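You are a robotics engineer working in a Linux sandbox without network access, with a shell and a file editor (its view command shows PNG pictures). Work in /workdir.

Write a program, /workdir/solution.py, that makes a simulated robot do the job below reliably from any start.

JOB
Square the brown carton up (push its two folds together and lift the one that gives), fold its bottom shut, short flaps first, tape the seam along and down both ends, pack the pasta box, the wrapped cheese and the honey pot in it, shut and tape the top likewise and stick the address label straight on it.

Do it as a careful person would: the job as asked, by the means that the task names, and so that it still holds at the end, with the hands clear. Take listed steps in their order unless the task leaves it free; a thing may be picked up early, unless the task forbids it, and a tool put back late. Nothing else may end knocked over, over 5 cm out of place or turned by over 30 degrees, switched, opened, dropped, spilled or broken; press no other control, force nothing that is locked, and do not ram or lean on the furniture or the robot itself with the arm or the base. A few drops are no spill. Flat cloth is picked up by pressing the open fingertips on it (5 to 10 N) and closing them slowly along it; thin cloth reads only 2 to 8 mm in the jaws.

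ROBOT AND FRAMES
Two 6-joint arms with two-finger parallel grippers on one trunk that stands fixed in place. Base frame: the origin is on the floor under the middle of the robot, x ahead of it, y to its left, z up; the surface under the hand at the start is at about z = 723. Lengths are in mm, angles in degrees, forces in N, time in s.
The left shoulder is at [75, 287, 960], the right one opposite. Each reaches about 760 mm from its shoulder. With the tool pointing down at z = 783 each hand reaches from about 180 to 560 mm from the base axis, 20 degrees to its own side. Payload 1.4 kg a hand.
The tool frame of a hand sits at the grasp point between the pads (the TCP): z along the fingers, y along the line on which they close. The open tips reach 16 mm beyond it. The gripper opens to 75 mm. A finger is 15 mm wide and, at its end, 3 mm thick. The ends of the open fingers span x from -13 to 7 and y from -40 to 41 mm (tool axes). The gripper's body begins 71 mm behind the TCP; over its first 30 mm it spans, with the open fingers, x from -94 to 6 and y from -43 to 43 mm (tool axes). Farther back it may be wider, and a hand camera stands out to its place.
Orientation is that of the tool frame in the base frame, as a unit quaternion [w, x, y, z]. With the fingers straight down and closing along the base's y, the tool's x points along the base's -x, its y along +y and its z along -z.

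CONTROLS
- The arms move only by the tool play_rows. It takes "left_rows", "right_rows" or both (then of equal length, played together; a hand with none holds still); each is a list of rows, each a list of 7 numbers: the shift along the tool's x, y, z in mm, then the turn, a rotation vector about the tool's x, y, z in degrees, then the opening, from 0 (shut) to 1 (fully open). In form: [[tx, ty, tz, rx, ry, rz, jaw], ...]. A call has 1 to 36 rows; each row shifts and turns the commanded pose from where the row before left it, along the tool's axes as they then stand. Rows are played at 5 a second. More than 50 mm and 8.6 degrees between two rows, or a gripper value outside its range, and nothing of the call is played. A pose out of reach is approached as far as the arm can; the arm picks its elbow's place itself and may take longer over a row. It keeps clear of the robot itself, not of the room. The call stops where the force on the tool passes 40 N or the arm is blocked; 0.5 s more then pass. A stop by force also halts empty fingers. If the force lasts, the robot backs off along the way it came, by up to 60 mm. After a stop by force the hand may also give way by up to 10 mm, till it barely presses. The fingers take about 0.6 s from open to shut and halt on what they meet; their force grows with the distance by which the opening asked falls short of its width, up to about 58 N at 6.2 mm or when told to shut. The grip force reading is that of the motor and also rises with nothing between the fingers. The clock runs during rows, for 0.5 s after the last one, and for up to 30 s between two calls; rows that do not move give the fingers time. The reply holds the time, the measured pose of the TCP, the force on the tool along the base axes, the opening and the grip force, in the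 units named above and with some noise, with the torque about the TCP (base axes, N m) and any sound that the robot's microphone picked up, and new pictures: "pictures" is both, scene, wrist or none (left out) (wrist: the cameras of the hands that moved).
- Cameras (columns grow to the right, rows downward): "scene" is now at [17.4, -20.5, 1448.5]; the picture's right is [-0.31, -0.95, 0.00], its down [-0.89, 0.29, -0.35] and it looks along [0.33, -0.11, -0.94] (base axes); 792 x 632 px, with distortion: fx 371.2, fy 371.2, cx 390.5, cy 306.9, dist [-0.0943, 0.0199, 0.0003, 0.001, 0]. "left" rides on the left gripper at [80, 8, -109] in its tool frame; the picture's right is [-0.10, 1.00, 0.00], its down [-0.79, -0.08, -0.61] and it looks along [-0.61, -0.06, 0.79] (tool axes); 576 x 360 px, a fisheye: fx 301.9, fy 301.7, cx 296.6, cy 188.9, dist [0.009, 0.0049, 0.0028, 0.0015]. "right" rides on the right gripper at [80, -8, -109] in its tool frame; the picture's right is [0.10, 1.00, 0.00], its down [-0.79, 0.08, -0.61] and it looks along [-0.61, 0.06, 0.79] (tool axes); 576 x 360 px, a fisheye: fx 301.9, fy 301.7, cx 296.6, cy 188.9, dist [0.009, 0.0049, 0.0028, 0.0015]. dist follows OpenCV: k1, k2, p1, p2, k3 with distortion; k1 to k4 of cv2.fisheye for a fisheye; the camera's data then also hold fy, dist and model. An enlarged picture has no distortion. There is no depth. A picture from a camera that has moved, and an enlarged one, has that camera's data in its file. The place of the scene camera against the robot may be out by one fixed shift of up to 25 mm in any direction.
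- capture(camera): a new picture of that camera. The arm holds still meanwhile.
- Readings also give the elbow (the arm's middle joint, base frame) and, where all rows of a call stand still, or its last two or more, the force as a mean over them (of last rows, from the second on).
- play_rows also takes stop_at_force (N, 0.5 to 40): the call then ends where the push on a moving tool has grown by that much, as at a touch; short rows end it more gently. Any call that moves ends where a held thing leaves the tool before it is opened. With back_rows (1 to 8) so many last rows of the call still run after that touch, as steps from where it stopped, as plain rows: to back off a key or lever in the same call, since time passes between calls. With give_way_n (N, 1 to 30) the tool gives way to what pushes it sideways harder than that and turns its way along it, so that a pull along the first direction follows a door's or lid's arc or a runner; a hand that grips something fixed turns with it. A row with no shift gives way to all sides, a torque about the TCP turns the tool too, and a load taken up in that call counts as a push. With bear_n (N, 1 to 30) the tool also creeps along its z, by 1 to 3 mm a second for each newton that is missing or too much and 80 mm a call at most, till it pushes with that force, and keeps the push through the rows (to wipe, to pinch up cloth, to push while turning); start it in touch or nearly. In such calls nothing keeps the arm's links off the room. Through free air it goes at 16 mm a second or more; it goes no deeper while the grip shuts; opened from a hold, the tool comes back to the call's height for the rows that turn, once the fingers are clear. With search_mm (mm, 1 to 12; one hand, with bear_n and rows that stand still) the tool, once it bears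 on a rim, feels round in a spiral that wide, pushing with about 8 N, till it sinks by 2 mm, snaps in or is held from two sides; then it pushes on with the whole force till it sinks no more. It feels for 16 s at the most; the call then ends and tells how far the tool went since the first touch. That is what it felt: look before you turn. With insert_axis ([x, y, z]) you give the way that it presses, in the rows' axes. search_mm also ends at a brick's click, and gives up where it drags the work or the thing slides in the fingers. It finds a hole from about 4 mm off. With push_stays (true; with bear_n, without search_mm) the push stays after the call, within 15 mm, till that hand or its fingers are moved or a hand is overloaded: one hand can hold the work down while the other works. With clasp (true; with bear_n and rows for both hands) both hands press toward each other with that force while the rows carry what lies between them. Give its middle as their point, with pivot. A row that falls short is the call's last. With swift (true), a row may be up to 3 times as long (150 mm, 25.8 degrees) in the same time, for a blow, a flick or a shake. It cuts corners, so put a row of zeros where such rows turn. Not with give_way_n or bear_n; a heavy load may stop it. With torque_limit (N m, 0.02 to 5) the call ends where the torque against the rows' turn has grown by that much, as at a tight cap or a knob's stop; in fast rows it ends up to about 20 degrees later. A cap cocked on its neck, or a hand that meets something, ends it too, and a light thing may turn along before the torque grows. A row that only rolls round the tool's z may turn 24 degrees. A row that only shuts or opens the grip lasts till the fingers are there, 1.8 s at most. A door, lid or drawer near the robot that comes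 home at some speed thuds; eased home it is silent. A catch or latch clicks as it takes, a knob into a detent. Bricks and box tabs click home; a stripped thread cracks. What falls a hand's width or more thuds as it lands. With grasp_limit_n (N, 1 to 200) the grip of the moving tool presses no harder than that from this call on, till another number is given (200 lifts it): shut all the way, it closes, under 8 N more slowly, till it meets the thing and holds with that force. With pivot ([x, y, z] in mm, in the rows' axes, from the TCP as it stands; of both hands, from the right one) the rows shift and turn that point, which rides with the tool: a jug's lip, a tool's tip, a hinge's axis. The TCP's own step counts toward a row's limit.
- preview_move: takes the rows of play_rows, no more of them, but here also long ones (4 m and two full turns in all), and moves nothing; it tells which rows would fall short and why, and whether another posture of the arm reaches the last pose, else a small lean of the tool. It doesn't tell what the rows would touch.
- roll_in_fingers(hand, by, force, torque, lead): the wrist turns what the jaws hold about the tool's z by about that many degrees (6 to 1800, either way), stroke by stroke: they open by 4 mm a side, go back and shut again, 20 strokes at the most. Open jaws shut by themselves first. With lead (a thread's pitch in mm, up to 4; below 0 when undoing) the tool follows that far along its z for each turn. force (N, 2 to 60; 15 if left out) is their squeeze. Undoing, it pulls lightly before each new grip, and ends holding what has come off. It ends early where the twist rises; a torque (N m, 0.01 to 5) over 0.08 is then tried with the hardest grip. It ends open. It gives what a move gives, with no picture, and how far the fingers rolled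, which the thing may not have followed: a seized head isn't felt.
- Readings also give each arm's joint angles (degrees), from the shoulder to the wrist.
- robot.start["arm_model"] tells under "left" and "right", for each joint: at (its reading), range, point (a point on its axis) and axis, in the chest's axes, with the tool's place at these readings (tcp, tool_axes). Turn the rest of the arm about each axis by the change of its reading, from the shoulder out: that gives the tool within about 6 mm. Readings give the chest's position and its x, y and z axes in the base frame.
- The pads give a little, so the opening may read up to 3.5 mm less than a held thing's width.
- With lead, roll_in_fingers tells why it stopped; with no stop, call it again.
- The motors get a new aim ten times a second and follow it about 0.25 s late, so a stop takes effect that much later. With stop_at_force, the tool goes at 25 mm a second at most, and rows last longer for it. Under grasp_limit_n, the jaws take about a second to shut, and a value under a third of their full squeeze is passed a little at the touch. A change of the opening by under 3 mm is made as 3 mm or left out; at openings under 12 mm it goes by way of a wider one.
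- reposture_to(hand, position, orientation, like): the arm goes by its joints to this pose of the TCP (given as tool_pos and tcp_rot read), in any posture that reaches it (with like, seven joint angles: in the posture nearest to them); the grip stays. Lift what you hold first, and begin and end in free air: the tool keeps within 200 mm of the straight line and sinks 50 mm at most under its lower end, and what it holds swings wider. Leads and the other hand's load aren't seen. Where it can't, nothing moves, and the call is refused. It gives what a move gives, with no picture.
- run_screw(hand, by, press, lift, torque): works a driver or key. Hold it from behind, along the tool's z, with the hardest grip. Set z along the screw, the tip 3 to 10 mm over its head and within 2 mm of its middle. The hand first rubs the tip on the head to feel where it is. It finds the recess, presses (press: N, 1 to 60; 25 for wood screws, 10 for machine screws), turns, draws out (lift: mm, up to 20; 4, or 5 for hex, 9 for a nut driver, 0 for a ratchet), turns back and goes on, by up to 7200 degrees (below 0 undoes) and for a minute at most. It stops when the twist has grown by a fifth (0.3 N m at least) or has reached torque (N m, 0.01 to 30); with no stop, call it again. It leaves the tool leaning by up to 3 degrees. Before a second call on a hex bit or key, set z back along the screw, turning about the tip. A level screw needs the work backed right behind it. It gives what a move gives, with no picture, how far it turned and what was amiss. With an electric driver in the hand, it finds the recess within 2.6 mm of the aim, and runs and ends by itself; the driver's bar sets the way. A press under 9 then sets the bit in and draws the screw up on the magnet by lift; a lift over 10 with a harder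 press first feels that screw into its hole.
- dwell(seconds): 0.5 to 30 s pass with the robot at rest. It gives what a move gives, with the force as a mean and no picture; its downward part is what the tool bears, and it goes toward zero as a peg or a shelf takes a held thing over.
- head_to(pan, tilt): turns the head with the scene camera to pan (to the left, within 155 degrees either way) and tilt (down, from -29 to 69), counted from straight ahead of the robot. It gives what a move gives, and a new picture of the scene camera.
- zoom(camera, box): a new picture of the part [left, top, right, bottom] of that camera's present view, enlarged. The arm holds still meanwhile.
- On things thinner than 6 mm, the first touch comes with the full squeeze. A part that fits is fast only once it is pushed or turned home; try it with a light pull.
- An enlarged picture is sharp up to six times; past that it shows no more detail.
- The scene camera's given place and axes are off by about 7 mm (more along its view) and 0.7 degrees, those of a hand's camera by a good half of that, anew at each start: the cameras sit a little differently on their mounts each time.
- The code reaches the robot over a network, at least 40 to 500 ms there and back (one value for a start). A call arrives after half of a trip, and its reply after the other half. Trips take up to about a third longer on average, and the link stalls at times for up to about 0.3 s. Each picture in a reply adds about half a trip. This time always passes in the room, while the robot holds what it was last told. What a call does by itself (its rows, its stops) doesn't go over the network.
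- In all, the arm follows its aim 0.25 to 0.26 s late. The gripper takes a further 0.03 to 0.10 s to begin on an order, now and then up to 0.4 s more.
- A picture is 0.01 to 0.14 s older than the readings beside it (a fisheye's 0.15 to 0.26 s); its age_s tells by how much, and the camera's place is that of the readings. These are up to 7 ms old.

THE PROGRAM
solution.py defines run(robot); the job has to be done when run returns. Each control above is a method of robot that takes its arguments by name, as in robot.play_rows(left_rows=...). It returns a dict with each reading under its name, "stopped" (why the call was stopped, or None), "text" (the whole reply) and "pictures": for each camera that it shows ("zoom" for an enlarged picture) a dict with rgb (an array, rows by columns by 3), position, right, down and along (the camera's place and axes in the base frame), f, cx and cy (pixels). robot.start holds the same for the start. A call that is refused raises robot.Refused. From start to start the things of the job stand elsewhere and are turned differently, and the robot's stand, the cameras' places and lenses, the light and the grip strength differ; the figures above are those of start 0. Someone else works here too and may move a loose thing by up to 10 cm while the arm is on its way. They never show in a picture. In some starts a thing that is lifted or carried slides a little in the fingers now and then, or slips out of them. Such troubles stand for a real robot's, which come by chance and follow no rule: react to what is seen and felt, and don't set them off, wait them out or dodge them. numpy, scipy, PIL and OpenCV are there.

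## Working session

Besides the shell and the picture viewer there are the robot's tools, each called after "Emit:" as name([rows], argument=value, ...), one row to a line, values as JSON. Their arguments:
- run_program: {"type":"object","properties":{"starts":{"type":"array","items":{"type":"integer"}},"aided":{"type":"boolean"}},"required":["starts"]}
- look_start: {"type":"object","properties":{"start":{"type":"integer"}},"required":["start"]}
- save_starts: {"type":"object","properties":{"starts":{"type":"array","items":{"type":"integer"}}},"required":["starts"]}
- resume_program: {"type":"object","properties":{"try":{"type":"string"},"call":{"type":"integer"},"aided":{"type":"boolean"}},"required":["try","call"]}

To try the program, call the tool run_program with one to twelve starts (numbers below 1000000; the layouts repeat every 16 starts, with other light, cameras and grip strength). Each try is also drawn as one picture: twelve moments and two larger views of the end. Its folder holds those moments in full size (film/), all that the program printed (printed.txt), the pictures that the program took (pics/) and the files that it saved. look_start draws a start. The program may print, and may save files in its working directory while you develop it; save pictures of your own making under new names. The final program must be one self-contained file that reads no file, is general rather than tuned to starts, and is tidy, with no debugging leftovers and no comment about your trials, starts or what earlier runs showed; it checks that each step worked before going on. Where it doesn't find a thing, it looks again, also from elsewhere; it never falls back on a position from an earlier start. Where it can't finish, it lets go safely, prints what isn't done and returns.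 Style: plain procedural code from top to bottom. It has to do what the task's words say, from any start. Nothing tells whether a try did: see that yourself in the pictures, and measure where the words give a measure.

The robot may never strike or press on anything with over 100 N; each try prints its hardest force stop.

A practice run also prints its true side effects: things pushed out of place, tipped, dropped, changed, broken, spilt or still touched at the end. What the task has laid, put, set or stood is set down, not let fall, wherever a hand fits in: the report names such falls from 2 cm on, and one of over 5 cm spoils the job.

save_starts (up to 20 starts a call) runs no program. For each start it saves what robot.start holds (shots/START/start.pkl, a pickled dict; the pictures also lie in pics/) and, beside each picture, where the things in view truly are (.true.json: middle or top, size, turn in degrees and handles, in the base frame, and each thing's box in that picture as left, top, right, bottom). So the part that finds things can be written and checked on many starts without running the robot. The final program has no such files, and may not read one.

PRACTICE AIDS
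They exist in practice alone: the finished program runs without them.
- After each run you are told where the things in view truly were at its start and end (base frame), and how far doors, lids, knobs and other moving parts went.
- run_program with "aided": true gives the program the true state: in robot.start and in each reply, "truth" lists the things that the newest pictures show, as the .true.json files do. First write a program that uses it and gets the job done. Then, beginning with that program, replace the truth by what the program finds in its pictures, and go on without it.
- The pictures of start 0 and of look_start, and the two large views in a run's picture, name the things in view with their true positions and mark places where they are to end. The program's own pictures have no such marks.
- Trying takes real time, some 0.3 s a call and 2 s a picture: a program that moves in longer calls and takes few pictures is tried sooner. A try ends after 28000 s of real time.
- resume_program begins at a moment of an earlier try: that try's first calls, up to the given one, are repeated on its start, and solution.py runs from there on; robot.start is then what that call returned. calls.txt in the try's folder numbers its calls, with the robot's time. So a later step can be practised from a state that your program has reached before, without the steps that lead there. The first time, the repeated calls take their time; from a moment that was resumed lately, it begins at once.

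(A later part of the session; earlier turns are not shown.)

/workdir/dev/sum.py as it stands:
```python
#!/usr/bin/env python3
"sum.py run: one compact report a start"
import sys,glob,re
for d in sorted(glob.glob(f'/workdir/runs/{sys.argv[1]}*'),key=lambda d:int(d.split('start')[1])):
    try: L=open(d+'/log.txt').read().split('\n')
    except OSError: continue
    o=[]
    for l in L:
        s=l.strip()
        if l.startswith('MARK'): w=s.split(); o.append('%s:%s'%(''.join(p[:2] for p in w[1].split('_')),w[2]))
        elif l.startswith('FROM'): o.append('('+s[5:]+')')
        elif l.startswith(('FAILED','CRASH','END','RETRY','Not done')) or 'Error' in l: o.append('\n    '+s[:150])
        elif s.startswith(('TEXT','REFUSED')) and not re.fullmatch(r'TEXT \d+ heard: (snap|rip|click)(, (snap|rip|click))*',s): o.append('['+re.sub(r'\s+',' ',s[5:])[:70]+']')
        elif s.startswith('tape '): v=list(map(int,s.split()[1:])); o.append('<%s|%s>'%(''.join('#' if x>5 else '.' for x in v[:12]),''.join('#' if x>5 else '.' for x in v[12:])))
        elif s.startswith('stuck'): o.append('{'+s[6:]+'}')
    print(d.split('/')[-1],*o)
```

```bash
cd /workdir && ls src dev | head -100 && wc -l src/*.py && python3 dev/sum.py 104 | cut -c1-500
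```

```text
dev:
b.py
cal.pkl
cl.py
ed.py
fitk.py
fold.py
gunlib.py
hubs.pkl
k1.py
kin.py
lib.py
lint.py
m.py
mat.pkl
mk.py
mock.py
n1.py
n10.py
n11.py
n12.py
n13.py
n14.py
n15.py
n16.py
n17.py
n18.py
n19.py
n2.py
n20.py
n21.py
n22.py
n3.py
n30.py
n31.py
n32.py
n33.py
n4.py
n40.py
n41.py
n42.py
n43.py
n44.py
n45.py
n46.py
n47.py
n48.py
n49.py
n5.py
n50.py
n51.py
n52.py
n53.py
n54.py
n55.py
n6.py
n7.py
n8.py
n9.py
new.py
off.py
pk.py
prof.pkl
s1.py
s10.py
s11.py
s12.py
s13.py
s14.py
s15.py
s16.py
s17.py
s18.py
s19.py
s2.py
s20.py
s21.py
s22.py
s23.py
s24.py
s25.py
s26.py
s3.py
s4.py
s5.py
s6.py
s7.py
s8.py
s9.py
scenes.pkl
su.py
sum.py
t1.py
t10.py
t11.py
t12.py
t13.py
t14.py
t15.py
t16.py
   186 src/a_geometry.py
   324 src/b_motion.py
   302 src/c_seeing.py
   146 src/d_calibrate.py
   145 src/e_carton.py
   141 src/f_look.py
   231 src/g_square.py
   156 src/h_turn.py
   101 src/i_flaps.py
   284 src/j_tape.py
    71 src/k_flip.py
   195 src/l_pack.py
    42 src/m_top.py
   105 src/n_label.py
    74 src/y_run.py
  2503 total
104_start32 ca:52 su:63 squp:113 stup:130 
    RETRY fold_bottom 183 the short flaps do not stay down 
    RETRY fold_bottom 243 the short flaps do not stay down 
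    RETRY fold_bottom 302 the short flaps do not stay down 
    RETRY fold_bottom 362 the short flaps do not stay down fobo:450 [456 right hand out of reach, approached as far as the arm can: row 3 (] 
    RETRY tape_seam 475 the tape gun has slid too far in the fingers [486 right hand out of reach, approached as far as the arm can: row 1 (] [487 right hand out of reach, approached as far as the arm can: row 1 (] [488 right hand out of reach, approached as far as the arm can: row 1 (] [489 right hand out of reach, approached as far as the arm can: row 1 (] [490 right hand out of reach, approached as far as the arm can: row 1 (] [491 right hand out of reach, approached as far as the arm can: ro
    RETRY tape_seam 508 the tape gun is not to be seen [520 right hand out of reach, approached as far as the arm can: row 1 (] [521 right hand out of reach, approached as far as the arm can: row 1 (] [522 right hand out of reach, approached as far as the arm can: row 1 (] [523 right hand out of reach, approached as far as the arm can: row 1 (] [524 right hand out of reach, approached as far as the arm can: row 1 (] [525 right hand out of reach, approached as far as the arm can: row 1 (] [526 ri
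    RETRY pack 759 the left hand has lost its hold pa:859 foto:911 [924 stopped in row 7 (right hand): the held thing left the tool; the c] 
    RETRY tape_seam 925 the right hand has lost its hold <############|####.#.....#> <############|####.##.##.#> <############|###..##....#> 
    RETRY tape_seam 1267 the tape has not taken all along <############|######.#.#.#> tato:1274 {[ 2.6 -3.   0. ] -1.6 0.65 1.00} stla:1316 
    END
104_start34 ca:52 su:63 squp:97 stup:114 fobo:159 <############|#######.....> tabo:270 tuov:304 pa:430 foto:479 <############|########...#> tato:594 {[-0.9  4.5  0. ] -1.8 0.86 1.00} stla:636 
    END
104_start36 ca:52 su:63 squp:111 stup:128 fobo:193 <############|#######.....> tabo:306 tuov:343 pa:471 foto:521 <############|############> tato:634 {[1.8 0.2 0. ] -0.2 0.78 1.00} stla:677 
    END
104_start38 ca:52 su:63 squp:95 stup:111 fobo:173 [274 heard: thud | stopped in row 8 (right hand): the held thing left t] 
    RETRY tape_seam 275 the right hand has lost its hold <############|#######.....> 
    RETRY tape_seam 292 the tape gun is not to be seen <############|#######.....> 
    RETRY tape_seam 307 the tape gun is not to be seen <############|#######.....> 
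    RETRY tape_seam 322 the tape gun is not to be seen <############|#######.....> 
    RETRY tape_seam 337 the tape gun is not to be seen 
    FAILED tape_bottom 341
104_start39 ca:52 su:63 squp:111 stup:128 fobo:190 <############|#######.....> tabo:304 tuov:338 pa:473 foto:522 <############|############> tato:628 {[-3.6  2.4  0. ] 0.6 0.70 1.00} stla:671 
    END
104_start40 ca:52 su:63 squp:98 stup:115 fobo:162 <############|#######.....> tabo:271 tuov:304 pa:427 foto:476 <############|#########..#> tato:586 {[2.2 3.5 0. ] 0.3 0.83 1.00} stla:631 
    END
104_start42 ca:52 su:63 squp:98 stup:116 fobo:164 <############|#######.....> tabo:274 tuov:306 pa:429 foto:479 <############|############> tato:590 {[0.5 4.9 0. ] 0.4 0.76 1.00} stla:637 
    END
104_start43 ca:52 su:63 squp:115 stup:135 fobo:184 <############|#######.....> tabo:300 tuov:333 pa:459 foto:509 <############|#####......#> <############|#######....#> tato:697 {[-2.6  5.2  0. ] 2.0 0.76 1.00} stla:744 
    END
104_start44 ca:52 su:63 squp:97 stup:113 fobo:179 
    RETRY tape_seam 192 the tape gun has slid too far in the fingers <############|#######.....> tabo:319 tuov:353 pa:481 foto:532 <############|#######.###.> tato:643 {[-3.4  1.1  0. ] 0.5 0.76 1.00} stla:688 
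    END
104_start45 ca:52 su:63 [89 stopped in row 19 (right hand): the force on the tool passed its li] 
    RETRY square_up 89 stopped in row 19 (right hand): the force on the tool passed its limit at 40 N (the readings are from after th squp:113 stup:133 fobo:186 <############|#######.....> tabo:300 tuov:337 pa:498 foto:550 [646 right hand out of reach, approached as far as the arm can: row 2 (] [647 right hand out of reach, approached as far as the arm can: row 1 (] [648 right hand out of reach, approached as far as the arm can: row 1 (] [650 right hand out of reach, approached as far as the arm
    END
104_start47 ca:52 su:63 squp:98 stup:117 fobo:169 <############|#######.....> tabo:278 tuov:312 pa:430 foto:479 <############|############> tato:587 {[-3.5  6.8  0. ] 0.1 0.68 1.00} stla:631 
    END
104_start49 ca:52 su:70 squp:113 stup:129 fobo:174 
    RETRY tape_seam 265 the tape does not take on the carton's end 
    RETRY tape_seam 371 the tape does not take on the carton's end 
    RETRY tape_seam 476 the tape does not take on the carton's end <############|#######.....> tabo:607 tuov:644 pa:793 foto:843 
    RETRY tape_seam 923 the tape does not take on the carton's end 
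    RETRY tape_seam 1023 the tape does not take on the carton's end 
    RETRY tape_seam 1123 the tape does not take on the carton's end <############|############> tato:1250 {[-1.1  3.2  0. ] -1.8 0.76 1.00} stla:1292 
    END
```

```bash
cd /workdir && cat src/j_tape.py
```

```text
# ---------------------------------------------------------------- taping

GUN_BALLS = np.array([(x, 0, 29, 19) for x in (-48, -16, 16, 48)] + [(80, -5, 29, 25), (200, -18, 29, 32), (226, -26, 29, 28)]
                     + [(*ROLL + 30 * vec(cos(a), sin(a), 0), 31) for a in range(0, 360, 60)], float)
WALL_REACH, PLATE_SLANT = LENGTH / 2 + BOARD / 2 + ROLLER_RADIUS, 8
HUB = np.array([(ROLL[0], y, 57) for y in (4, 8, 12, 16)])


def hold_gun(place, axes):
    """Notes the pose that the tape gun has in the right hand."""
    ARM["right"]["load"] = {"name": "tape gun", "weight": 4.5, "middle": place + axes @ vec(95, 12, 29),
                            "balls": carried(GUN_BALLS, place, axes), "pose": (place, axes)}


def hub_tilt():
    """The gun's tilt about the line of the jaws, from where the hand's camera sees the roll's hub between the fingers.

    The hub is a band that is redder than the roll on either side of it, and lighter than the roll's flank.
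    """
    picture, (place, axes), (origin, own) = hand_picture("right"), pose_of("right"), WORLD["grasp"]["pose"]
    tilts = np.arange(-14, 46, 0.25)
    points = np.array([place + (origin + HUB @ own.T) @ (axes @ turn(Y * tilt)).T for tilt in tilts])
    red, light = (np.convolve(mean_seen(pixel_values(picture, (picture["light"] @ colour)[None], 0, points), 0), np.hanning(13) / 6, "same")
                  for colour in (vec(1, -2, 1), np.ones(3) / 3))
    band = (red - np.maximum(np.roll(red, 13), np.roll(red, -13)) + 0.3 * np.minimum(light - np.roll(light, -22), 0.6))[20:-30]
    #D save('inhand', picture, points[20 + band.argmax()]); print('  inhand', tilts[20 + band.argmax()] + 0.01, '%.2f' % band.max(), read_gap('right'), true_grasp())
    return tilts[20 + band.argmax()] if band.max() > 0.1 else None


def check_gun():
    """Allows for how the gun has slid in the fingers: it turns nose down at first, and then sinks toward their tips."""
    if read_gap("right") < 12:
        raise Slip("the tape gun has slipped out of the fingers")
    grasp, tilt = WORLD["grasp"], hub_tilt()
    if None not in (tilt, grasp["tilt"]):
        slide = tilt - grasp["tilt"]
        origin, own = (turn(Y * min(slide, 10)) @ part for part in grasp["pose"])
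        hold_gun(origin - own[:, 2] * 89 * sin(max(slide - 10, 0)), own)
        if slide > 10:
            raise Trouble("the tape gun has slid too far in the fingers")


def handle_way(gun):
    return way(gun["place"] + gun["axes"] @ vec(40, 0, 26), pointing("right", 30, yaw=gun["yaw"]), 55, TCP)


def take_gun():
    for _ in range(4):
        gun = find_thing("tape gun")
        travel("right", shifted(handle_way(gun), 65 * Z), rest=1.2)
        gun = confirmed("right", "tape gun")
        if not gun:
            continue
        grasp = handle_way(gun)
        move({"right": [shifted(grasp, 40 * Z), grasp]}, mm=12, rest=0.6)
        settle("right", within=1.5)
        move({"right": [aim("right", jaw=0)]}, grasp_limit_n=200, rest=0.8)
        if abs(read_gap("right") - 22) < 5:
            place, axes = pose_of("right")
            hold_gun(axes.T @ (gun["place"] - place), axes.T @ gun["axes"])
            found = WORLD["things"].pop("tape gun")
            if norm(found["place"] - WORLD["homes"].setdefault("tape gun", found)["place"]) > 28 and "tape gun" not in WORLD["fallen"]:
                WORLD["homes"]["tape gun"] = found
            WORLD["grasp"] = {"pose": ARM["right"]["load"]["pose"]}
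            WORLD["grasp"]["tilt"] = hub_tilt()
            move({"right": [aim("right", 10 * Z), above(aim("right"), 130)]}, mm=10, rest=1.2)
            return check_gun()
        move({"right": [aim("right", jaw=60)]}, rest=0.6)
        move({"right": [aim("right", 90 * Z)]})
    raise Trouble("the tape gun is not caught")


def on_top(carton, along, aside=0, up=0):
    return carton["middle"] + carton["axes"] @ vec(along, aside, HEIGHT / 2 + BOARD / 2 + up)


def roller_way(carton, along, up, lean, ahead=0, down=0):
    """The gun with its roller in the plane of the seam, leaning from upright, and pressing ahead and down."""
    seam, across, _ = carton["axes"].T
    gun = np.column_stack([seam * sin(lean) - Z * cos(lean), seam * cos(lean) + Z * sin(lean), -across])
    origin, own = ARM["right"]["load"]["pose"]
    return way(on_top(carton, along, WORLD["steer"], up), gun @ own.T, 0, origin + own @ ROLLER, seam * ahead - Z * down)


def least_lean(carton, along, up, ahead=0, down=0):
    """How nearly upright the arm can hold the gun there."""
    return choose(range(18, 49, 2), lambda lean: ease("right", [roller_way(carton, along, up, lean, ahead, down)]), 1)[0]


def roller_at(carton):
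    """Where the roller is: along the seam, beside it and above the top."""
    return (where("right", aim("right")["at"]) - on_top(carton, 0)) @ carton["axes"]


def roll_to(carton, along, lean, **others):
    """Rolls the gun along the top, and steers against what it has strayed from the seam."""
    move({"right": [roller_way(carton, along, ROLLER_RADIUS, lean, 0, 8)], **others}, mm=5, deg=3)
    WORLD["steer"] = np.clip(WORLD["steer"] - 0.6 * roller_at(carton)[1], -20, 20)
    #D roller('roll', along, lean)


def heard(sound):
    return sum(sound in one for one in LINK["heard"])


def hold_flaps(carton):
    """Presses both long flaps down with the open left fingers, near the carton's near end."""
    def ways(along, pitch):
        return [way(on_top(carton, along, 0, up), pointing("left", pitch, roll, 0, yaw_of(carton)), jaw, vec(7, 0, 16), -newtons * Z)
                for up, roll, jaw, newtons in ((75, 16, JAW_SPAN, 0), (22, 3, JAW_SPAN, 6), (6, 0, 44, 8), (0, 0, 44, 18))]

    path = ways(*choose([(along, pitch) for along in (-95, -80, -65) for pitch in (30, 22, 38)], lambda c: ease("left", ways(*c)), 4)[0])
    travel("left", path[0])
    settle("left", within=2)
    move({"left": path[1:]}, mm=7, rest=0.4)
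    #D tell('hold', off('left'), force('left'), read_gap('left'))


def start_tape(carton):
    """Presses the tape's end low on the far wall, with the gun as upright as the arm reaches, and rolls up to the edge."""
    def upright(out, up, newtons=0):
        return roller_way(carton, WALL_REACH + out, up, least_lean(carton, WALL_REACH + out, up, -newtons), -newtons)

    WORLD["steer"], hold = 0, aim("left")
    travel("right", roller_way(carton, 70, 75, 40), rest=0)
    move({"right": [upright(14, 30)]}, mm=14, deg=4, rest=0.6)
    for newtons, WORLD["steer"] in ((11, 0), (14, 0), (13, 8), (13, -8)):
        check_gun()
        before = heard("rip")
        deepest = min(42, ROLLER_RADIUS / np.tan(np.radians(least_lean(carton, WALL_REACH, -30, -newtons) - PLATE_SLANT)))
        move({"right": [upright(14, 0), upright(12, -deepest)]}, mm=8, deg=3, rest=0.6)
        settle("right", within=2)
        braced = {**hold, "push": hold["push"] + 0.7 * newtons * carton["axes"][:, 0]}
        for up, part in zip(np.linspace(-deepest, -4, 5), (1, 1, 1, 0.85, 0.7)):
            move({"left": [braced], "right": [upright(0, up, part * newtons)]}, mm=4, deg=3, rest=0.2)
            #D roller('wall', newtons, up, least_lean(carton, WALL_REACH, up, -newtons))
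            if roller_at(carton)[2] > -8:
                break
        if heard("rip") > before:
            return
        move({"left": [hold] * 2, "right": [upright(10, -4), upright(14, 30)]}, mm=6)
    raise Trouble("the tape does not take on the carton's end")


def climb_edge(carton):
    """Rolls up over the far edge, and bears down only when the roller is over it."""
    lean, hold = least_lean(carton, WALL_REACH, 12), aim("left")
    for up in (14, 20, 26, 32):
        move({"right": [roller_way(carton, WALL_REACH - 4, up - 4, lean, -5), roller_way(carton, 108, up, lean)]}, mm=4, deg=3, rest=0.4)
        #D roller('edge', up)
        if roller_at(carton)[0] < 118:
            return move({"left": [{**hold, "push": hold["push"] * Z}], "right": [roller_way(carton, 100, ROLLER_RADIUS, lean, 0, 8)]}, mm=4)
    raise Trouble("the roller does not get over the carton's edge")


def push_under_roller(carton):
    """The left fingertips push the carton ahead under the roller, to where the gun can get down its near end."""
    seam, across, _ = carton["axes"].T
    depth = min(75, on_top(carton, 0)[2] - MAT_Z - 55)
    start = way(on_top(carton, -LENGTH / 2 - BOARD / 2, 0, -depth), pointing("left", 30, 0, -90, yaw_of(carton)), 0)
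    move({"left": [aim("left", 16 * Z, push=0 * Z), aim("left", 22 * Z - 45 * seam, push=0 * Z)]}, mm=12)
    travel("left", shifted(start, -16 * seam))
    roll_to(carton, 30, least_lean(carton, 30, ROLLER_RADIUS, 0, 8))
    settle("left", within=2)
    move({"left": [start, shifted(start, push=5 * seam)]}, mm=6)
    shift = seam * (515 - carton["middle"][0]) / seam[0]
    ahead = moved(carton, carton["middle"] + shift, np.eye(3))
    roll_to(ahead, 0, least_lean(ahead, 0, ROLLER_RADIUS, 0, 8), left=[aim("left", shift, push=8 * seam - Z)])
    WORLD["carton"] = moved(carton, ahead["middle"] + seam * (seam @ lag("left")), np.eye(3))
    #D print('  pushed', off('left'), force('left'))
    move({"left": [aim("left", -20 * seam, push=0 * Z), aim("left", 60 * Z + 130 * across - 40 * seam, push=0 * Z)]}, mm=15)
    park("left")
    return track_carton(WORLD["carton"])


def hold_top(carton):
    """Holds the carton down with the left fingers, behind the roller and in line with its push."""
    def pressing(along, pitch, spin):
        return way(on_top(carton, along, 6), pointing("left", pitch, 35, spin, yaw_of(carton)), 0, TIP, -newtons * Z)

    room, newtons = room_for("left", 0), 12 if carton["lower"][0] else 17
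    choice, value = choose([(along, pitch, spin) for along in (10, 25, 40) for pitch in (25, 15, 35) for spin in (-45, -70)],
                           lambda c: room(joints_at("left", shifted(pressing(*c), 35 * Z))), 25)
    hold = pressing(*choice)
    travel("left", shifted(hold, 40 * Z, push=0 * Z))
    settle("left", within=2)
    move({"left": [shifted(hold, 3 * Z, push=0 * Z), hold]}, mm=6)
    #D print('  hold top', choice, value, off('left'), force('left'))


def roll_on(carton, along, goal, step):
    """Rolls on, step by step, till the roller has truly come to the goal; gives where it was sent for that."""
    while roller_at(carton)[0] > goal and along > goal - 30:
        along -= step
        roll_to(carton, along, 55)
    return along


def end_tape(carton, along):
    """Rolls off the near edge and down the wall, and tilts the gun till it cuts."""
    for along in np.arange(roll_on(carton, along, -105, 6) - 7, -165, -5):
        move({"right": [roller_way(carton, along, ROLLER_RADIUS, 55, 0, 4)]}, mm=3, rest=0.2)
        #D roller('corner', along)
        if roller_at(carton)[2] < -6:
            break
    move({"right": [roller_way(carton, -WALL_REACH - 4, -18, 57)]}, mm=4)
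    cuts, hold = heard("snap"), aim("left")
    braced = {**hold, "push": hold["push"] - 9 * carton["axes"][:, 0]}
    for up in (-20, -32, -44, -56):
        move({"left": [braced], "right": [roller_way(carton, -WALL_REACH, up, 57, 12)]}, mm=4, rest=0.2)
        #D roller('wall', up)
    for lean in (44, 38, 32, 26):
        move({"right": [roller_way(carton, -WALL_REACH, -58, lean, 10)]}, mm=4, deg=2, rest=0.4)
        #D roller('cut', lean)
        if heard("snap") > cuts:
            break
    move({"left": [hold] * 2, "right": [roller_way(carton, -WALL_REACH - 16, up, 42) for up in (-50, 0)]}, mm=10, deg=4)
    move({"right": [roller_way(carton, -WALL_REACH - 10, 45, 40)]}, mm=15)
    move({"left": [aim("left", 45 * Z, push=0 * Z)]}, mm=12)


def finish_strip(carton, start):
    """Rolls on from a place on the seam to low on the near end."""
    for along in np.arange(-60, start - 10, 35)[::-1]:
        roll_to(carton, along, np.interp(along, (-60, -25), (52, 44)))
    along, WORLD["laid"] = roll_on(carton, -60, -85, 14), -70
    hold_top(carton)
    check_gun()
    end_tape(track_carton(carton), along)
    WORLD["laid"] = -LENGTH / 2


def lay_strip():
    """Lays one strip from low on the far end over the seam to low on the near end."""
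    WORLD["laid"] = np.inf
    hold_flaps(look_at_carton(flaps=(2, 2, 8, 8)))
    carton = track_carton({**WORLD["carton"], "upper": SHUT})
    start_tape(carton)
    climb_edge(carton)
    for along in (78, 55):
        roll_to(carton, along, least_lean(carton, along, ROLLER_RADIUS, 0, 8))
    WORLD["laid"] = 45
    finish_strip(push_under_roller(carton), 0)


def patch_strip(start):
    """Lays a second strip from a place on the seam on."""
    carton, WORLD["steer"] = look_at_carton(flaps=0), 0
    travel("right", roller_way(carton, start, 60, 46))
    check_gun()
    move({"right": [roller_way(carton, start, ROLLER_RADIUS + 10, 46)]}, mm=10, rest=0.4)
    settle("right", within=2)
    move({"right": [roller_way(carton, start, ROLLER_RADIUS, 46, 0, 13)]}, mm=4, rest=0.6)
    finish_strip(carton, start)


def first_bare_spot(carton):
    """How far along the seam the tape is first missing, on the top or down the near end; nothing if it is whole."""
    picture = scene_picture(on_top(carton, 0, 0, -20), 190)
    spots = [(along, 0) for along in range(110, -111, -10)] + [(-(LENGTH + BOARD) / 2, -depth) for depth in range(10, 51, 5)]

    def contrast(along, up, s):
        inside, outside = (np.array([on_top(carton, along, s * aside, up) for aside in row]) for row in ((7, 12, 17), (35, 45, 55)))
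        return colour_contrast(picture, vec(1, 0, -1), inside, outside)

    #D save('tape', picture); print('  tape', *['%.0f' % (100 * min(contrast(*spot, s) for s in (-1, 1))) for spot in spots[:23:2] + [(-124, -depth) for depth in range(10, 100, 8)]])
    return next((along for along, up in spots if min(contrast(along, up, s) for s in (-1, 1)) < 0.05), None)


def tape_seam():
    """Tapes the folded flaps down, and mends the strip till it is whole."""
    for _ in range(4):
        bare = first_bare_spot(WORLD["carton"]) if is_shut(WORLD["carton"]) else LENGTH
        if bare is None and "tape gun" not in WORLD["fallen"]:
            return
        take_gun()
        if bare is not None and bare > 70:
            lay_strip()
        elif bare is not None:
            patch_strip(max(bare + 40, -40))
        park("left")
        put_back("right")
        look_at_top()
    raise Trouble("the tape has not taken all along")
```

```bash
cd /workdir && cat src/a_geometry.py src/b_motion.py
```

```text
"""Squares up, shuts, tapes, packs and labels a carton with two arms.

Lengths are in mm, angles in degrees and forces in N. All places are in the frame in which the
scene camera and both arms are brought to agree at the start; it lies close to the base frame.
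"""
import itertools
import re

import cv2
import numpy as np
from scipy.optimize import least_squares
from scipy.spatial.transform import Rotation

X, Y, Z = np.eye(3)
SIDE = {"left": 1, "right": -1}
OTHER = {"left": "right", "right": "left"}
TABLE_Z, MAT_Z = 720.0, 723.0


class Trouble(Exception):
    """A step did not go as it should."""


class Slip(Trouble):
    """A held thing has left the fingers."""


# ---------------------------------------------------------------- geometry

def vec(*values):
    return np.array(values, float)


def norm(v):
    return np.linalg.norm(v, axis=-1)


def unit(v):
    return v / norm(v)


def sin(angle):
    return np.sin(np.radians(angle))


def cos(angle):
    return np.cos(np.radians(angle))


def heading(v):
    return np.degrees(np.arctan2(v[1], v[0]))


def wrapped(angle, period=360):
    return (angle + period / 2) % period - period / 2


def turn(vector):
    """The rotation matrix of a rotation vector."""
    return cv2.Rodrigues(np.radians(vector))[0]


def turn_of(matrix):
    """The rotation vector of a rotation matrix."""
    return np.degrees(Rotation.from_matrix(matrix).as_rotvec())


def frame(z, y):
    """Axes with the given z, and with y as near as it can be to the given one."""
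    z = unit(z)
    y = unit(y - z * (z @ y))
    return np.column_stack([np.cross(y, z), y, z])


def pointing(hand, pitch=0, roll=0, spin=0, yaw=0):
    """Tool axes: from straight down, pitched ahead, rolled to the middle and spun about the fingers."""
    s = SIDE[hand]
    return turn(Z * yaw) @ turn(-X * s * roll) @ turn(-Y * pitch) @ frame(-Z, Y) @ turn(-Z * s * spin)


def block(low, high):
    """An upright solid between two corners. A solid is its middle, its axes and its half sizes."""
    low, high = vec(*low), vec(*high)
    return (low + high) / 2, np.eye(3), (high - low) / 2


def gap_to_solids(balls, solids):
    middle, axes, half = (np.array(part) for part in zip(*solids))
    beyond = np.abs((balls[None, :, :3] - middle[:, None]) @ axes) - half[:, None]
    return (norm(np.maximum(beyond, 0)) + np.minimum(beyond.max(2), 0) - balls[:, 3]).min()


def gap_to_balls(a, b):
    return (norm(a[:, None, :3] - b[None, :, :3]) - a[:, None, 3] - b[None, :, 3]).min()


def carried(balls, place, axes):
    """Balls (x, y, z, radius) that are given in a frame of their own, set at its place."""
    return np.column_stack([place + balls[:, :3] @ axes.T, balls[:, 3]])


# ---------------------------------------------------------------- the arms

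LOWEST = vec(-148, -88, 2, -88, 2, -118)
HIGHEST = vec(173, 118, 175, 88, 178, 118)
STIFFNESS = vec(300, 200, 210, 12.5, 12.9, 9.7)  # N m per radian
ROOT = {hand: vec(60, 300 * s, 960) for hand, s in SIDE.items()}
SHOULDER, UPPER_ARM, FOREARM, WRIST, BEND = 20.0, 264.0, 252.2, 74.0, 13.76
WRIST_TO_TCP = vec(44, 0, 166.6)
TCP, TIP = vec(0, 0, 0), vec(-1, 0, 16)
JAW_SPAN = 75.0
HEAD = block((-120, -110, 0), (110, 110, 1550))
OWN_BODY = [block((-200, -445, 0), (160, 445, 862))] + [block((0, y - 62, 0), (122, y + 62, 1010)) for y in (-300, 300)]


def chain(hand, q):
    """For joint angles q: the TCP, the tool's axes, a point on each joint's axis, and these axes."""
    s = SIDE[hand]
    out = vec(cos(q[0]), -s * sin(q[0]), 0)
    across = vec(-out[1], out[0], 0)
    pitch = q[1] + q[2] + q[3]
    upper, fore, last, fifth = (sin(a) * out + cos(a) * Z for a in (q[1], q[1] + q[2] - BEND, pitch, pitch - 90))
    shoulder = ROOT[hand] + SHOULDER * out
    elbow = shoulder + UPPER_ARM * upper
    knuckle = elbow + FOREARM * fore
    wrist = knuckle + WRIST * last
    z = sin(q[4]) * last - s * cos(q[4]) * across
    side = sin(q[4]) * across + s * cos(q[4]) * last
    axes = np.column_stack([-fifth * cos(q[5]) - s * side * sin(q[5]), side * cos(q[5]) - s * fifth * sin(q[5]), z])
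    points = np.array([ROOT[hand], shoulder, elbow, knuckle, wrist, wrist])
    return wrist + axes @ WRIST_TO_TCP, axes, points, np.array([-s * Z, across, across, across, s * fifth, -s * z])


def joints_for(hand, place, axes):
    """The joint angles, elbow up, for a pose of the TCP."""
    s = SIDE[hand]
    wrist = place - axes @ WRIST_TO_TCP - ROOT[hand]
    bearing = heading(wrist)
    out = vec(cos(bearing), sin(bearing), 0)
    z = axes[:, 2]
    pitch = wrapped(heading((z[2], z @ out)) - 135) + 135
    fifth = sin(pitch) * Z - cos(pitch) * out
    ahead, up = norm(wrist[:2]) - SHOULDER - WRIST * sin(pitch), wrist[2] - WRIST * cos(pitch)
    stretch = (ahead ** 2 + up ** 2 - UPPER_ARM ** 2 - FOREARM ** 2) / (2 * UPPER_ARM * FOREARM)
    elbow = np.degrees(np.arccos(np.clip(stretch, -1, 1)))
    shoulder = heading((up, ahead)) - heading((UPPER_ARM + FOREARM * cos(elbow), FOREARM * sin(elbow)))
    swing = np.degrees(np.arcsin(np.clip(z[1] * out[0] - z[0] * out[1], -1, 1)))
    spin = heading((-fifth @ axes[:, 0], fifth @ axes[:, 1]))
    return vec(-s * bearing, shoulder, elbow + BEND, pitch - shoulder - elbow - BEND, 90 + s * swing, -s * spin)


def levers(hand, q, at):
    """How far the tool's point `at` goes for a radian of each joint."""
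    place, axes, points, joint_axes = chain(hand, q)
    return np.cross(joint_axes, place + axes @ at - points)


def spare(hand, q):
    """About how many degrees are left to the joints' limits, to full stretch and to the robot's own body."""
    place, axes, points, _ = chain(hand, q)
    balls = np.vstack([carried(hand_balls(hand, 40), place, axes), np.column_stack([points[3:5], (45, 36)])])
    ahead = (points[4] - points[0]) @ unit(points[1] - points[0])
    return min((q - LOWEST).min(), (HIGHEST - q).min(), q[2] - BEND - 12, q[1] + 45, ahead / 4 - 10, gap_to_solids(balls, OWN_BODY) / 2 - 2)


def hand_balls(hand, jaw):
    """Balls that fill the hand, in its own frame; the first three are its camera."""
    s = SIDE[hand]
    balls = [(85, 8 * s, -122, 22), (45, 4 * s, -128, 8), (10, 2 * s, -130, 8), (-44, 0, -135, 31), (-78, 0, -110, 18)]
    balls += [(x, y, -86, 20) for x in (-76, -44, -12) for y in (-25, 25)]
    balls += [(x, y, -77, 8) for x in (-88, -58, -28, 0) for y in (-37, 37)]
    finger = ((-1, 1, 10, 6), (-4, 3, -4, 8), (-4, 6, -22, 10), (-22, 6, -28, 10), (-6, 10, -44, 13),
              (-36, 10, -46, 13), (-6, 13, -62, 14), (-42, 13, -64, 14), (-80, 13, -66, 14))
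    return np.array(balls + [(x, k * (jaw / 2 + y), z, r) for x, y, z, r in finger for k in (-1, 1)], float)


def arm_balls(hand, q):
    """Balls that fill the arm's links."""
    _, _, points, axes = chain(hand, q)
    _, shoulder, elbow, knuckle, wrist, _ = points
    fifth = SIDE[hand] * axes[4]
    bulge = elbow + 60 * turn(axes[1] * (q[1] + q[2] - 90)) @ Z
    balls = [(*p, 42) for p in np.linspace(shoulder, elbow, 6)[1:]] + [(*p, 36) for p in np.linspace(bulge, knuckle, 7)]
    return np.array(balls + [(*knuckle, 45), (*(knuckle + wrist) / 2 + 35 * fifth, 38), (*wrist + 50 * fifth, 38), (*wrist, 36)])


# ---------------------------------------------------------------- moving

LINK = {"robot": None, "reading": None, "heard": []}
WORLD = {"scene": (np.eye(3), np.zeros(3)), "mat": vec(420, 0, MAT_Z), "carton": None, "things": {}, "homes": {}, "placed": [], "fallen": set(),
         "pan": None, "laid": np.inf}
ARM = {hand: {} for hand in SIDE}
MOST_LEAD = 108.0


def call(name, **arguments):
    """Uses one of the robot's controls, and keeps its readings and what it heard."""
    try:
        reply = getattr(LINK["robot"], name)(**arguments)
    except LINK["robot"].Refused as refusal:
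        raise Trouble(f"{name} was refused: {refusal}")
    if "left_tool_pos" in reply:
        LINK["reading"] = reply
    for line in reply["text"].splitlines():
        if line.startswith("heard:"):
            LINK["heard"] += [sound.strip() for sound in line[6:].split(",")]
    return reply


def read_pose(hand):
    w, x, y, z = LINK["reading"][hand + "_tcp_rot"]
    return vec(*LINK["reading"][hand + "_tool_pos"]), Rotation.from_quat([x, y, z, w]).as_matrix()


def read_joints(hand):
    return joints_for(hand, *read_pose(hand))


def read_gap(hand):
    return LINK["reading"][hand + "_finger_gap"]


def true_pose(hand, q, errors=None):
    """Where the tool is when the joints read q. Errors: six of the joints, then shift and tilt of the root."""
    errors = ARM[hand]["errors"] if errors is None else errors
    place, axes = chain(hand, q + errors[:6])[:2]
    tilt = turn(vec(*errors[9:11], 0))
    return ROOT[hand] + errors[6:9] + tilt @ (place - ROOT[hand]), tilt @ axes


def pose_of(hand):
    return true_pose(hand, read_joints(hand))


def where(hand, at=TIP):
    place, axes = pose_of(hand)
    return place + axes @ at


def way(place, axes, jaw=None, at=TIP, push=np.zeros(3)):
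    """A way point: the tool's point `at` is at the place and pushes with a force; the jaws' gap is in mm."""
    return {"place": place, "axes": axes, "jaw": jaw, "at": at, "push": push}


def shifted(point, shift=np.zeros(3), **changes):
    return {**point, "place": point["place"] + shift, **changes}


def aim(hand, shift=np.zeros(3), **changes):
    """The way point that the hand was last sent to, with changes."""
    return shifted(ARM[hand]["aim"], shift, **changes)


def joints_at(hand, point):
    """What the joints read at a way point."""
    errors = ARM[hand]["errors"]
    untilt = turn(vec(*errors[9:11], 0)).T
    place = point["place"] - point["axes"] @ point["at"] - ROOT[hand] - errors[6:9]
    return joints_for(hand, ROOT[hand] + untilt @ place, untilt @ point["axes"]) - errors[:6]


def way_at(hand, q, jaw, at=TIP):
    place, axes = true_pose(hand, q)
    return way(place + axes @ at, axes, jaw, at)


def led_joints(hand, point):
    """The joint angles that bring the soft arm to a way point: they lead by what each joint bears, as far as the robot allows."""
    q, load = joints_at(hand, point), ARM[hand]["load"]
    torque = levers(hand, q, point["at"]) @ point["push"]
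    if load:
        torque += levers(hand, q, load["middle"]) @ Z * load["weight"]
    give = torque / 1000 / STIFFNESS
    return q + np.degrees(give) * MOST_LEAD / max(norm(give @ levers(hand, q, TCP)), MOST_LEAD)


def command_for(hand, point):
    """The joint angles to ask for; where the wrist is at a limit, the point keeps its place and the tool leans."""
    wanted = led_joints(hand, point) + ARM[hand]["trim"]
    q = np.clip(wanted, LOWEST + 0.7, HIGHEST - 0.7)
    lever = levers(hand, q, point["at"])
    q[:3] += np.linalg.lstsq(lever[:3].T, (wanted - q) @ lever, rcond=0.05)[0]
    return q


def take_over(hand):
    """Goes on from where the hand is, as the robot does at the start and after a stop."""
    arm = ARM[hand]
    arm["sent"] = read_pose(hand)
    arm["aim"] = way_at(hand, read_joints(hand), arm["aim"]["jaw"], arm["aim"]["at"])


def rows_for(paths):
    """Rows for lists of way points. Each comes with the number of its point and the poses that it asks for."""
    poses = {hand: ARM[hand]["sent"] for hand in paths}
    for index, points in enumerate(zip(*paths.values())):
        goals = {hand: chain(hand, command_for(hand, point))[:2] for hand, point in zip(paths, points)}
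        steps = {hand: (goals[hand][0] - place, turn_of(axes.T @ goals[hand][1])) for hand, (place, axes) in poses.items()}
        parts = int(max(max(norm(shift) / 48, norm(twist) / 8.3) for shift, twist in steps.values())) + 1
        for _ in range(parts):
            row = {}
            for (hand, (shift, twist)), point in zip(steps.items(), points):
                place, axes = poses[hand]
                row[hand] = [*map(float, axes.T @ shift / parts), *map(float, twist / parts), float(np.clip(point["jaw"] / JAW_SPAN, 0, 1))]
                poses = {**poses, hand: (place + shift / parts, axes @ turn(twist / parts))}
            yield row, index, poses


def play(paths, rest=0, **options):
    """Plays lists of way points, one a row, for one hand or both, and waits for `rest` seconds.

    It passes over a point that is just out of reach, and goes on if a thing has only shifted in the fingers.
    """
    paths = {hand: points + points[-1:] * round(5 * rest) for hand, points in paths.items()}
    while all(paths.values()):
        rows = list(itertools.islice(rows_for(paths), 36))
        reply = call("play_rows", **{hand + "_rows": [row[hand] for row, _, _ in rows] for hand in paths}, **options)
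        loose = re.search(r"row (\d+) \((left|right) hand\): the held thing left", reply["text"])
        short = re.findall(r"(left|right) hand out of reach, [^:]*: row (\d+) .*?short by ([\d.]+) mm", reply["text"])
        _, done, poses = rows[min(int(loose[1] if loose else short[0][1] if short else 36), len(rows)) - 1]
        for hand in paths:
            ARM[hand].update(sent=poses[hand], aim=paths[hand][done])
        for hand in paths if reply["stopped"] else [one[0] for one in short]:
            take_over(hand)
        if loose:
            wait(1.5)
            if read_gap(loose[2]) < 0.3:
                raise Slip(f"the {loose[2]} hand has lost its hold")
        elif reply["stopped"] or any(float(one[2]) > 20 for one in short):
            raise Trouble(reply["stopped"] or "a pose was out of reach")
        for hand in paths:
            ARM[hand]["aim"] = paths[hand][done]
        passed = not loose and bool(short or len(rows) < 36)
        paths = {hand: points[done + passed:] for hand, points in paths.items()}


def move(paths, mm=20, deg=5, **options):
    """Moves one hand or both straight through their way points, by at most mm and deg a row."""
    last = {hand: ARM[hand]["aim"] for hand in paths}
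    fine = {hand: [] for hand in paths}
    for together in zip(*paths.values()):
        legs = {}
        for hand, b in zip(paths, together):
            a = last[hand]
            a = shifted(a, a["axes"] @ (b["at"] - a["at"]), at=b["at"])
            last[hand] = b = {**b, "jaw": a["jaw"] if b["jaw"] is None else b["jaw"]}
            legs[hand] = a, b, turn_of(a["axes"].T @ b["axes"])
        count = max(max((norm(b["place"] - a["place"]) + 2 * norm(b["push"] - a["push"])) / mm, norm(twist) / deg)
                    for a, b, twist in legs.values())
        for t in np.linspace(0, 1, int(count + 2 - 1e-6) if count > 1 else 2)[1:]:
            for hand, (a, b, twist) in legs.items():
                blend = {key: a[key] + (b[key] - a[key]) * t for key in ("place", "jaw", "push")}
                fine[hand].append({**b, **blend, "axes": a["axes"] @ turn(twist * t)})
    play(fine, **options)


def wait(seconds):
    while seconds > 0:
        call("dwell", seconds=float(np.clip(seconds, 0.5, 30)))
        seconds -= 30


def lag(hand):
    """How far a hand is from its aim."""
    return where(hand, aim(hand)["at"]) - aim(hand)["place"]


def settle(*hands, within=1.0):
    """Brings free hands to their aim: what the joints fall short by is added to the command."""
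    for _ in range(4):
        if all(norm(lag(hand)) < within for hand in hands):
            return
        for hand in hands:
            short = joints_at(hand, aim(hand)) - read_joints(hand)
            ARM[hand]["trim"] = np.clip(ARM[hand]["trim"] + 0.8 * short, -6, 6)
        play({hand: [aim(hand)] for hand in hands}, rest=0.6)


def body_balls(hand, q, jaw, loaded=True):
    """Balls that fill the hand, what it holds and the arm."""
    own = [hand_balls(hand, jaw)] + ([ARM[hand]["load"]["balls"]] if loaded and ARM[hand]["load"] else [])
    return np.vstack([carried(np.vstack(own), *true_pose(hand, q)), arm_balls(hand, q)])


def surroundings(but=None):
    """The things beside the mat as solids; whatever stands behind the mat counts as one wall that leans back."""
    x, y, _ = WORLD["mat"]
    solids = [block((near + back, -700, 0), (1200, left, top)) for back, top in ((0, 850), (30, 1000))
              for near, left in ((max(x + 180, 605), min(y, x - 410) + 10), (x + 180, y - 100))]
    return solids + [solid for name, thing in WORLD["things"].items() if name != but for solid in thing["solids"]]


def carton_solids():
    return list(boards(WORLD["carton"]).values()) if WORLD["carton"] else []


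def obstacles():
    """All that a hand on its way keeps clear of. Till the things are found, the table counts as higher."""
    table = block((WORLD["mat"][0] - 185, -700, 0), (1200, 900, MAT_Z if WORLD["things"] else 800))
    return [table, HEAD] + surroundings() + carton_solids()


def ease(hand, points, solids=None):
    """How well the way points suit an arm: its spare degrees, or half its room (mm) if that is less."""
    least = np.inf
    for point in points:
        least = min(least, spare(hand, led_joints(hand, point)))
        if solids and least > -10:
            least = min(least, gap_to_solids(body_balls(hand, joints_at(hand, point), point["jaw"] or 0), solids) / 2)
    return least


def choose(choices, worth, enough=7):
    """The first of the choices that is worth enough, or else the best."""
    best, most = None, -np.inf
    for choice in choices:
        value = worth(choice)
        if value > most:
            best, most = choice, value
        if most >= enough:
            break
    return best, most


def room_for(hand, jaw):
    """A function that tells how much room (mm) the arm has at given joint angles."""
    solids, other = obstacles(), OTHER[hand]
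    other_arm = body_balls(other, read_joints(other), read_gap(other))

    def room(q):
        balls = body_balls(hand, q, jaw)
        return min(gap_to_solids(balls, solids), gap_to_balls(balls, other_arm) - 15, 20 + 4 * spare(hand, q))
    return room


def route(hand, corners, pace):
    """Joint angles, one set a row, that ease from corner to corner."""
    path = []
    for a, b in zip(corners, corners[1:]):
        poses = [chain(hand, q)[:2] for q in np.linspace(a, b, 5)]
        length = sum(max(norm(p1 - p0) / 36, norm(turn_of(r0.T @ r1)) / 6.5) for (p0, r0), (p1, r1) in zip(poses, poses[1:]))
        t = np.linspace(0, 1, int(1.25 * length / pace) + 3)[1:]
        path += list(a + np.outer(t - 0.3 * np.sin(2 * np.pi * t) / (2 * np.pi), b - a))
    return path


def travel(hand, point, rest=0.6):
    """Takes a hand through free air to a way point, round whatever stands between."""
    jaw = aim(hand)["jaw"] if point["jaw"] is None else point["jaw"]
    start, end = (np.clip(joints_at(hand, p), LOWEST, HIGHEST) for p in (aim(hand), point))
    room = room_for(hand, max(jaw, read_gap(hand)))
    ends = [(chain(hand, q)[0], room(q)) for q in (start, end)]
    load = ARM[hand]["load"]

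    def lack(q):
        place, axes = chain(hand, q)[:2]
        wanted = min(22, *(there - 3 + 0.15 * norm(place - end_place) for end_place, there in ends))
        lean = np.degrees(np.arccos(np.clip(axes[2] @ load["up"], -1, 1))) - 40 if load and "up" in load else 0
        return max(wanted - room(q), lean)

    dice = np.random.default_rng(0)
    best, least = None, np.inf
    for attempt in range(600):
        stops = np.linspace(start, end, 2 + (attempt > 0) + (attempt > 150))
        stops[1:-1] += dice.normal(size=stops[1:-1].shape) * min(6 + attempt / 5, 30)
        path = route(hand, stops, 0.65 if load else 1)
        worst = 0
        for k in dice.permutation(len(path)):
            worst = max(worst, lack(path[k]))
            if worst >= least:
                break
        if worst < least:
            best, least = path, worst
        if least <= 0:
            break
    if least > 15:
        raise Trouble(f"the {hand} arm finds no way")
    ARM[hand]["trim"] = np.zeros(6)
    play({hand: [way_at(hand, q, jaw) for q in best[:-1]] + [{**point, "jaw": jaw}]}, rest=rest)


def park(*hands):
    """Takes the hands out to the sides, clear of the scene camera's view."""
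    for hand in hands or SIDE:
        point = way(vec(330, 520 * SIDE[hand], 1000), pointing(hand, 10, yaw=35 * SIDE[hand]))
        if norm(aim(hand)["place"] - point["place"]) > 60:
            travel(hand, point, rest=0)


def above(point, up):
    """A way point above another; close to the robot it lies a little ahead, too."""
    return shifted(point, up * Z + X * np.clip(380 - (point["place"] - point["axes"] @ point["at"])[0], 0, 25))


def put_back(hand):
    """Sets what a hand holds down where it was taken."""
    name, (origin, own) = ARM[hand]["load"]["name"], ARM[hand]["load"]["pose"]
    home = WORLD["homes"][name]
    lying = way(home["place"], home["axes"] @ own.T, 0, origin)
    travel(hand, above(lying, 110))
    move({hand: [shifted(lying, 16 * Z)]}, mm=12, rest=0.6)
    if norm(lag(hand)) < 12:
        settle(hand, within=2)
    move({hand: [lying]}, mm=4)
    ARM[hand]["load"], WORLD["things"][name] = None, home
    WORLD["fallen"].discard(name)
    move({hand: [aim(hand)]}, rest=0.4)
    #D print('  down', off(hand), force(hand))
    move({hand: [aim(hand, jaw=min(read_gap(hand) + 33, JAW_SPAN))]}, rest=0.6)
    move({hand: [aim(hand, 50 * Z), above(aim(hand), 110)]}, mm=15)
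```

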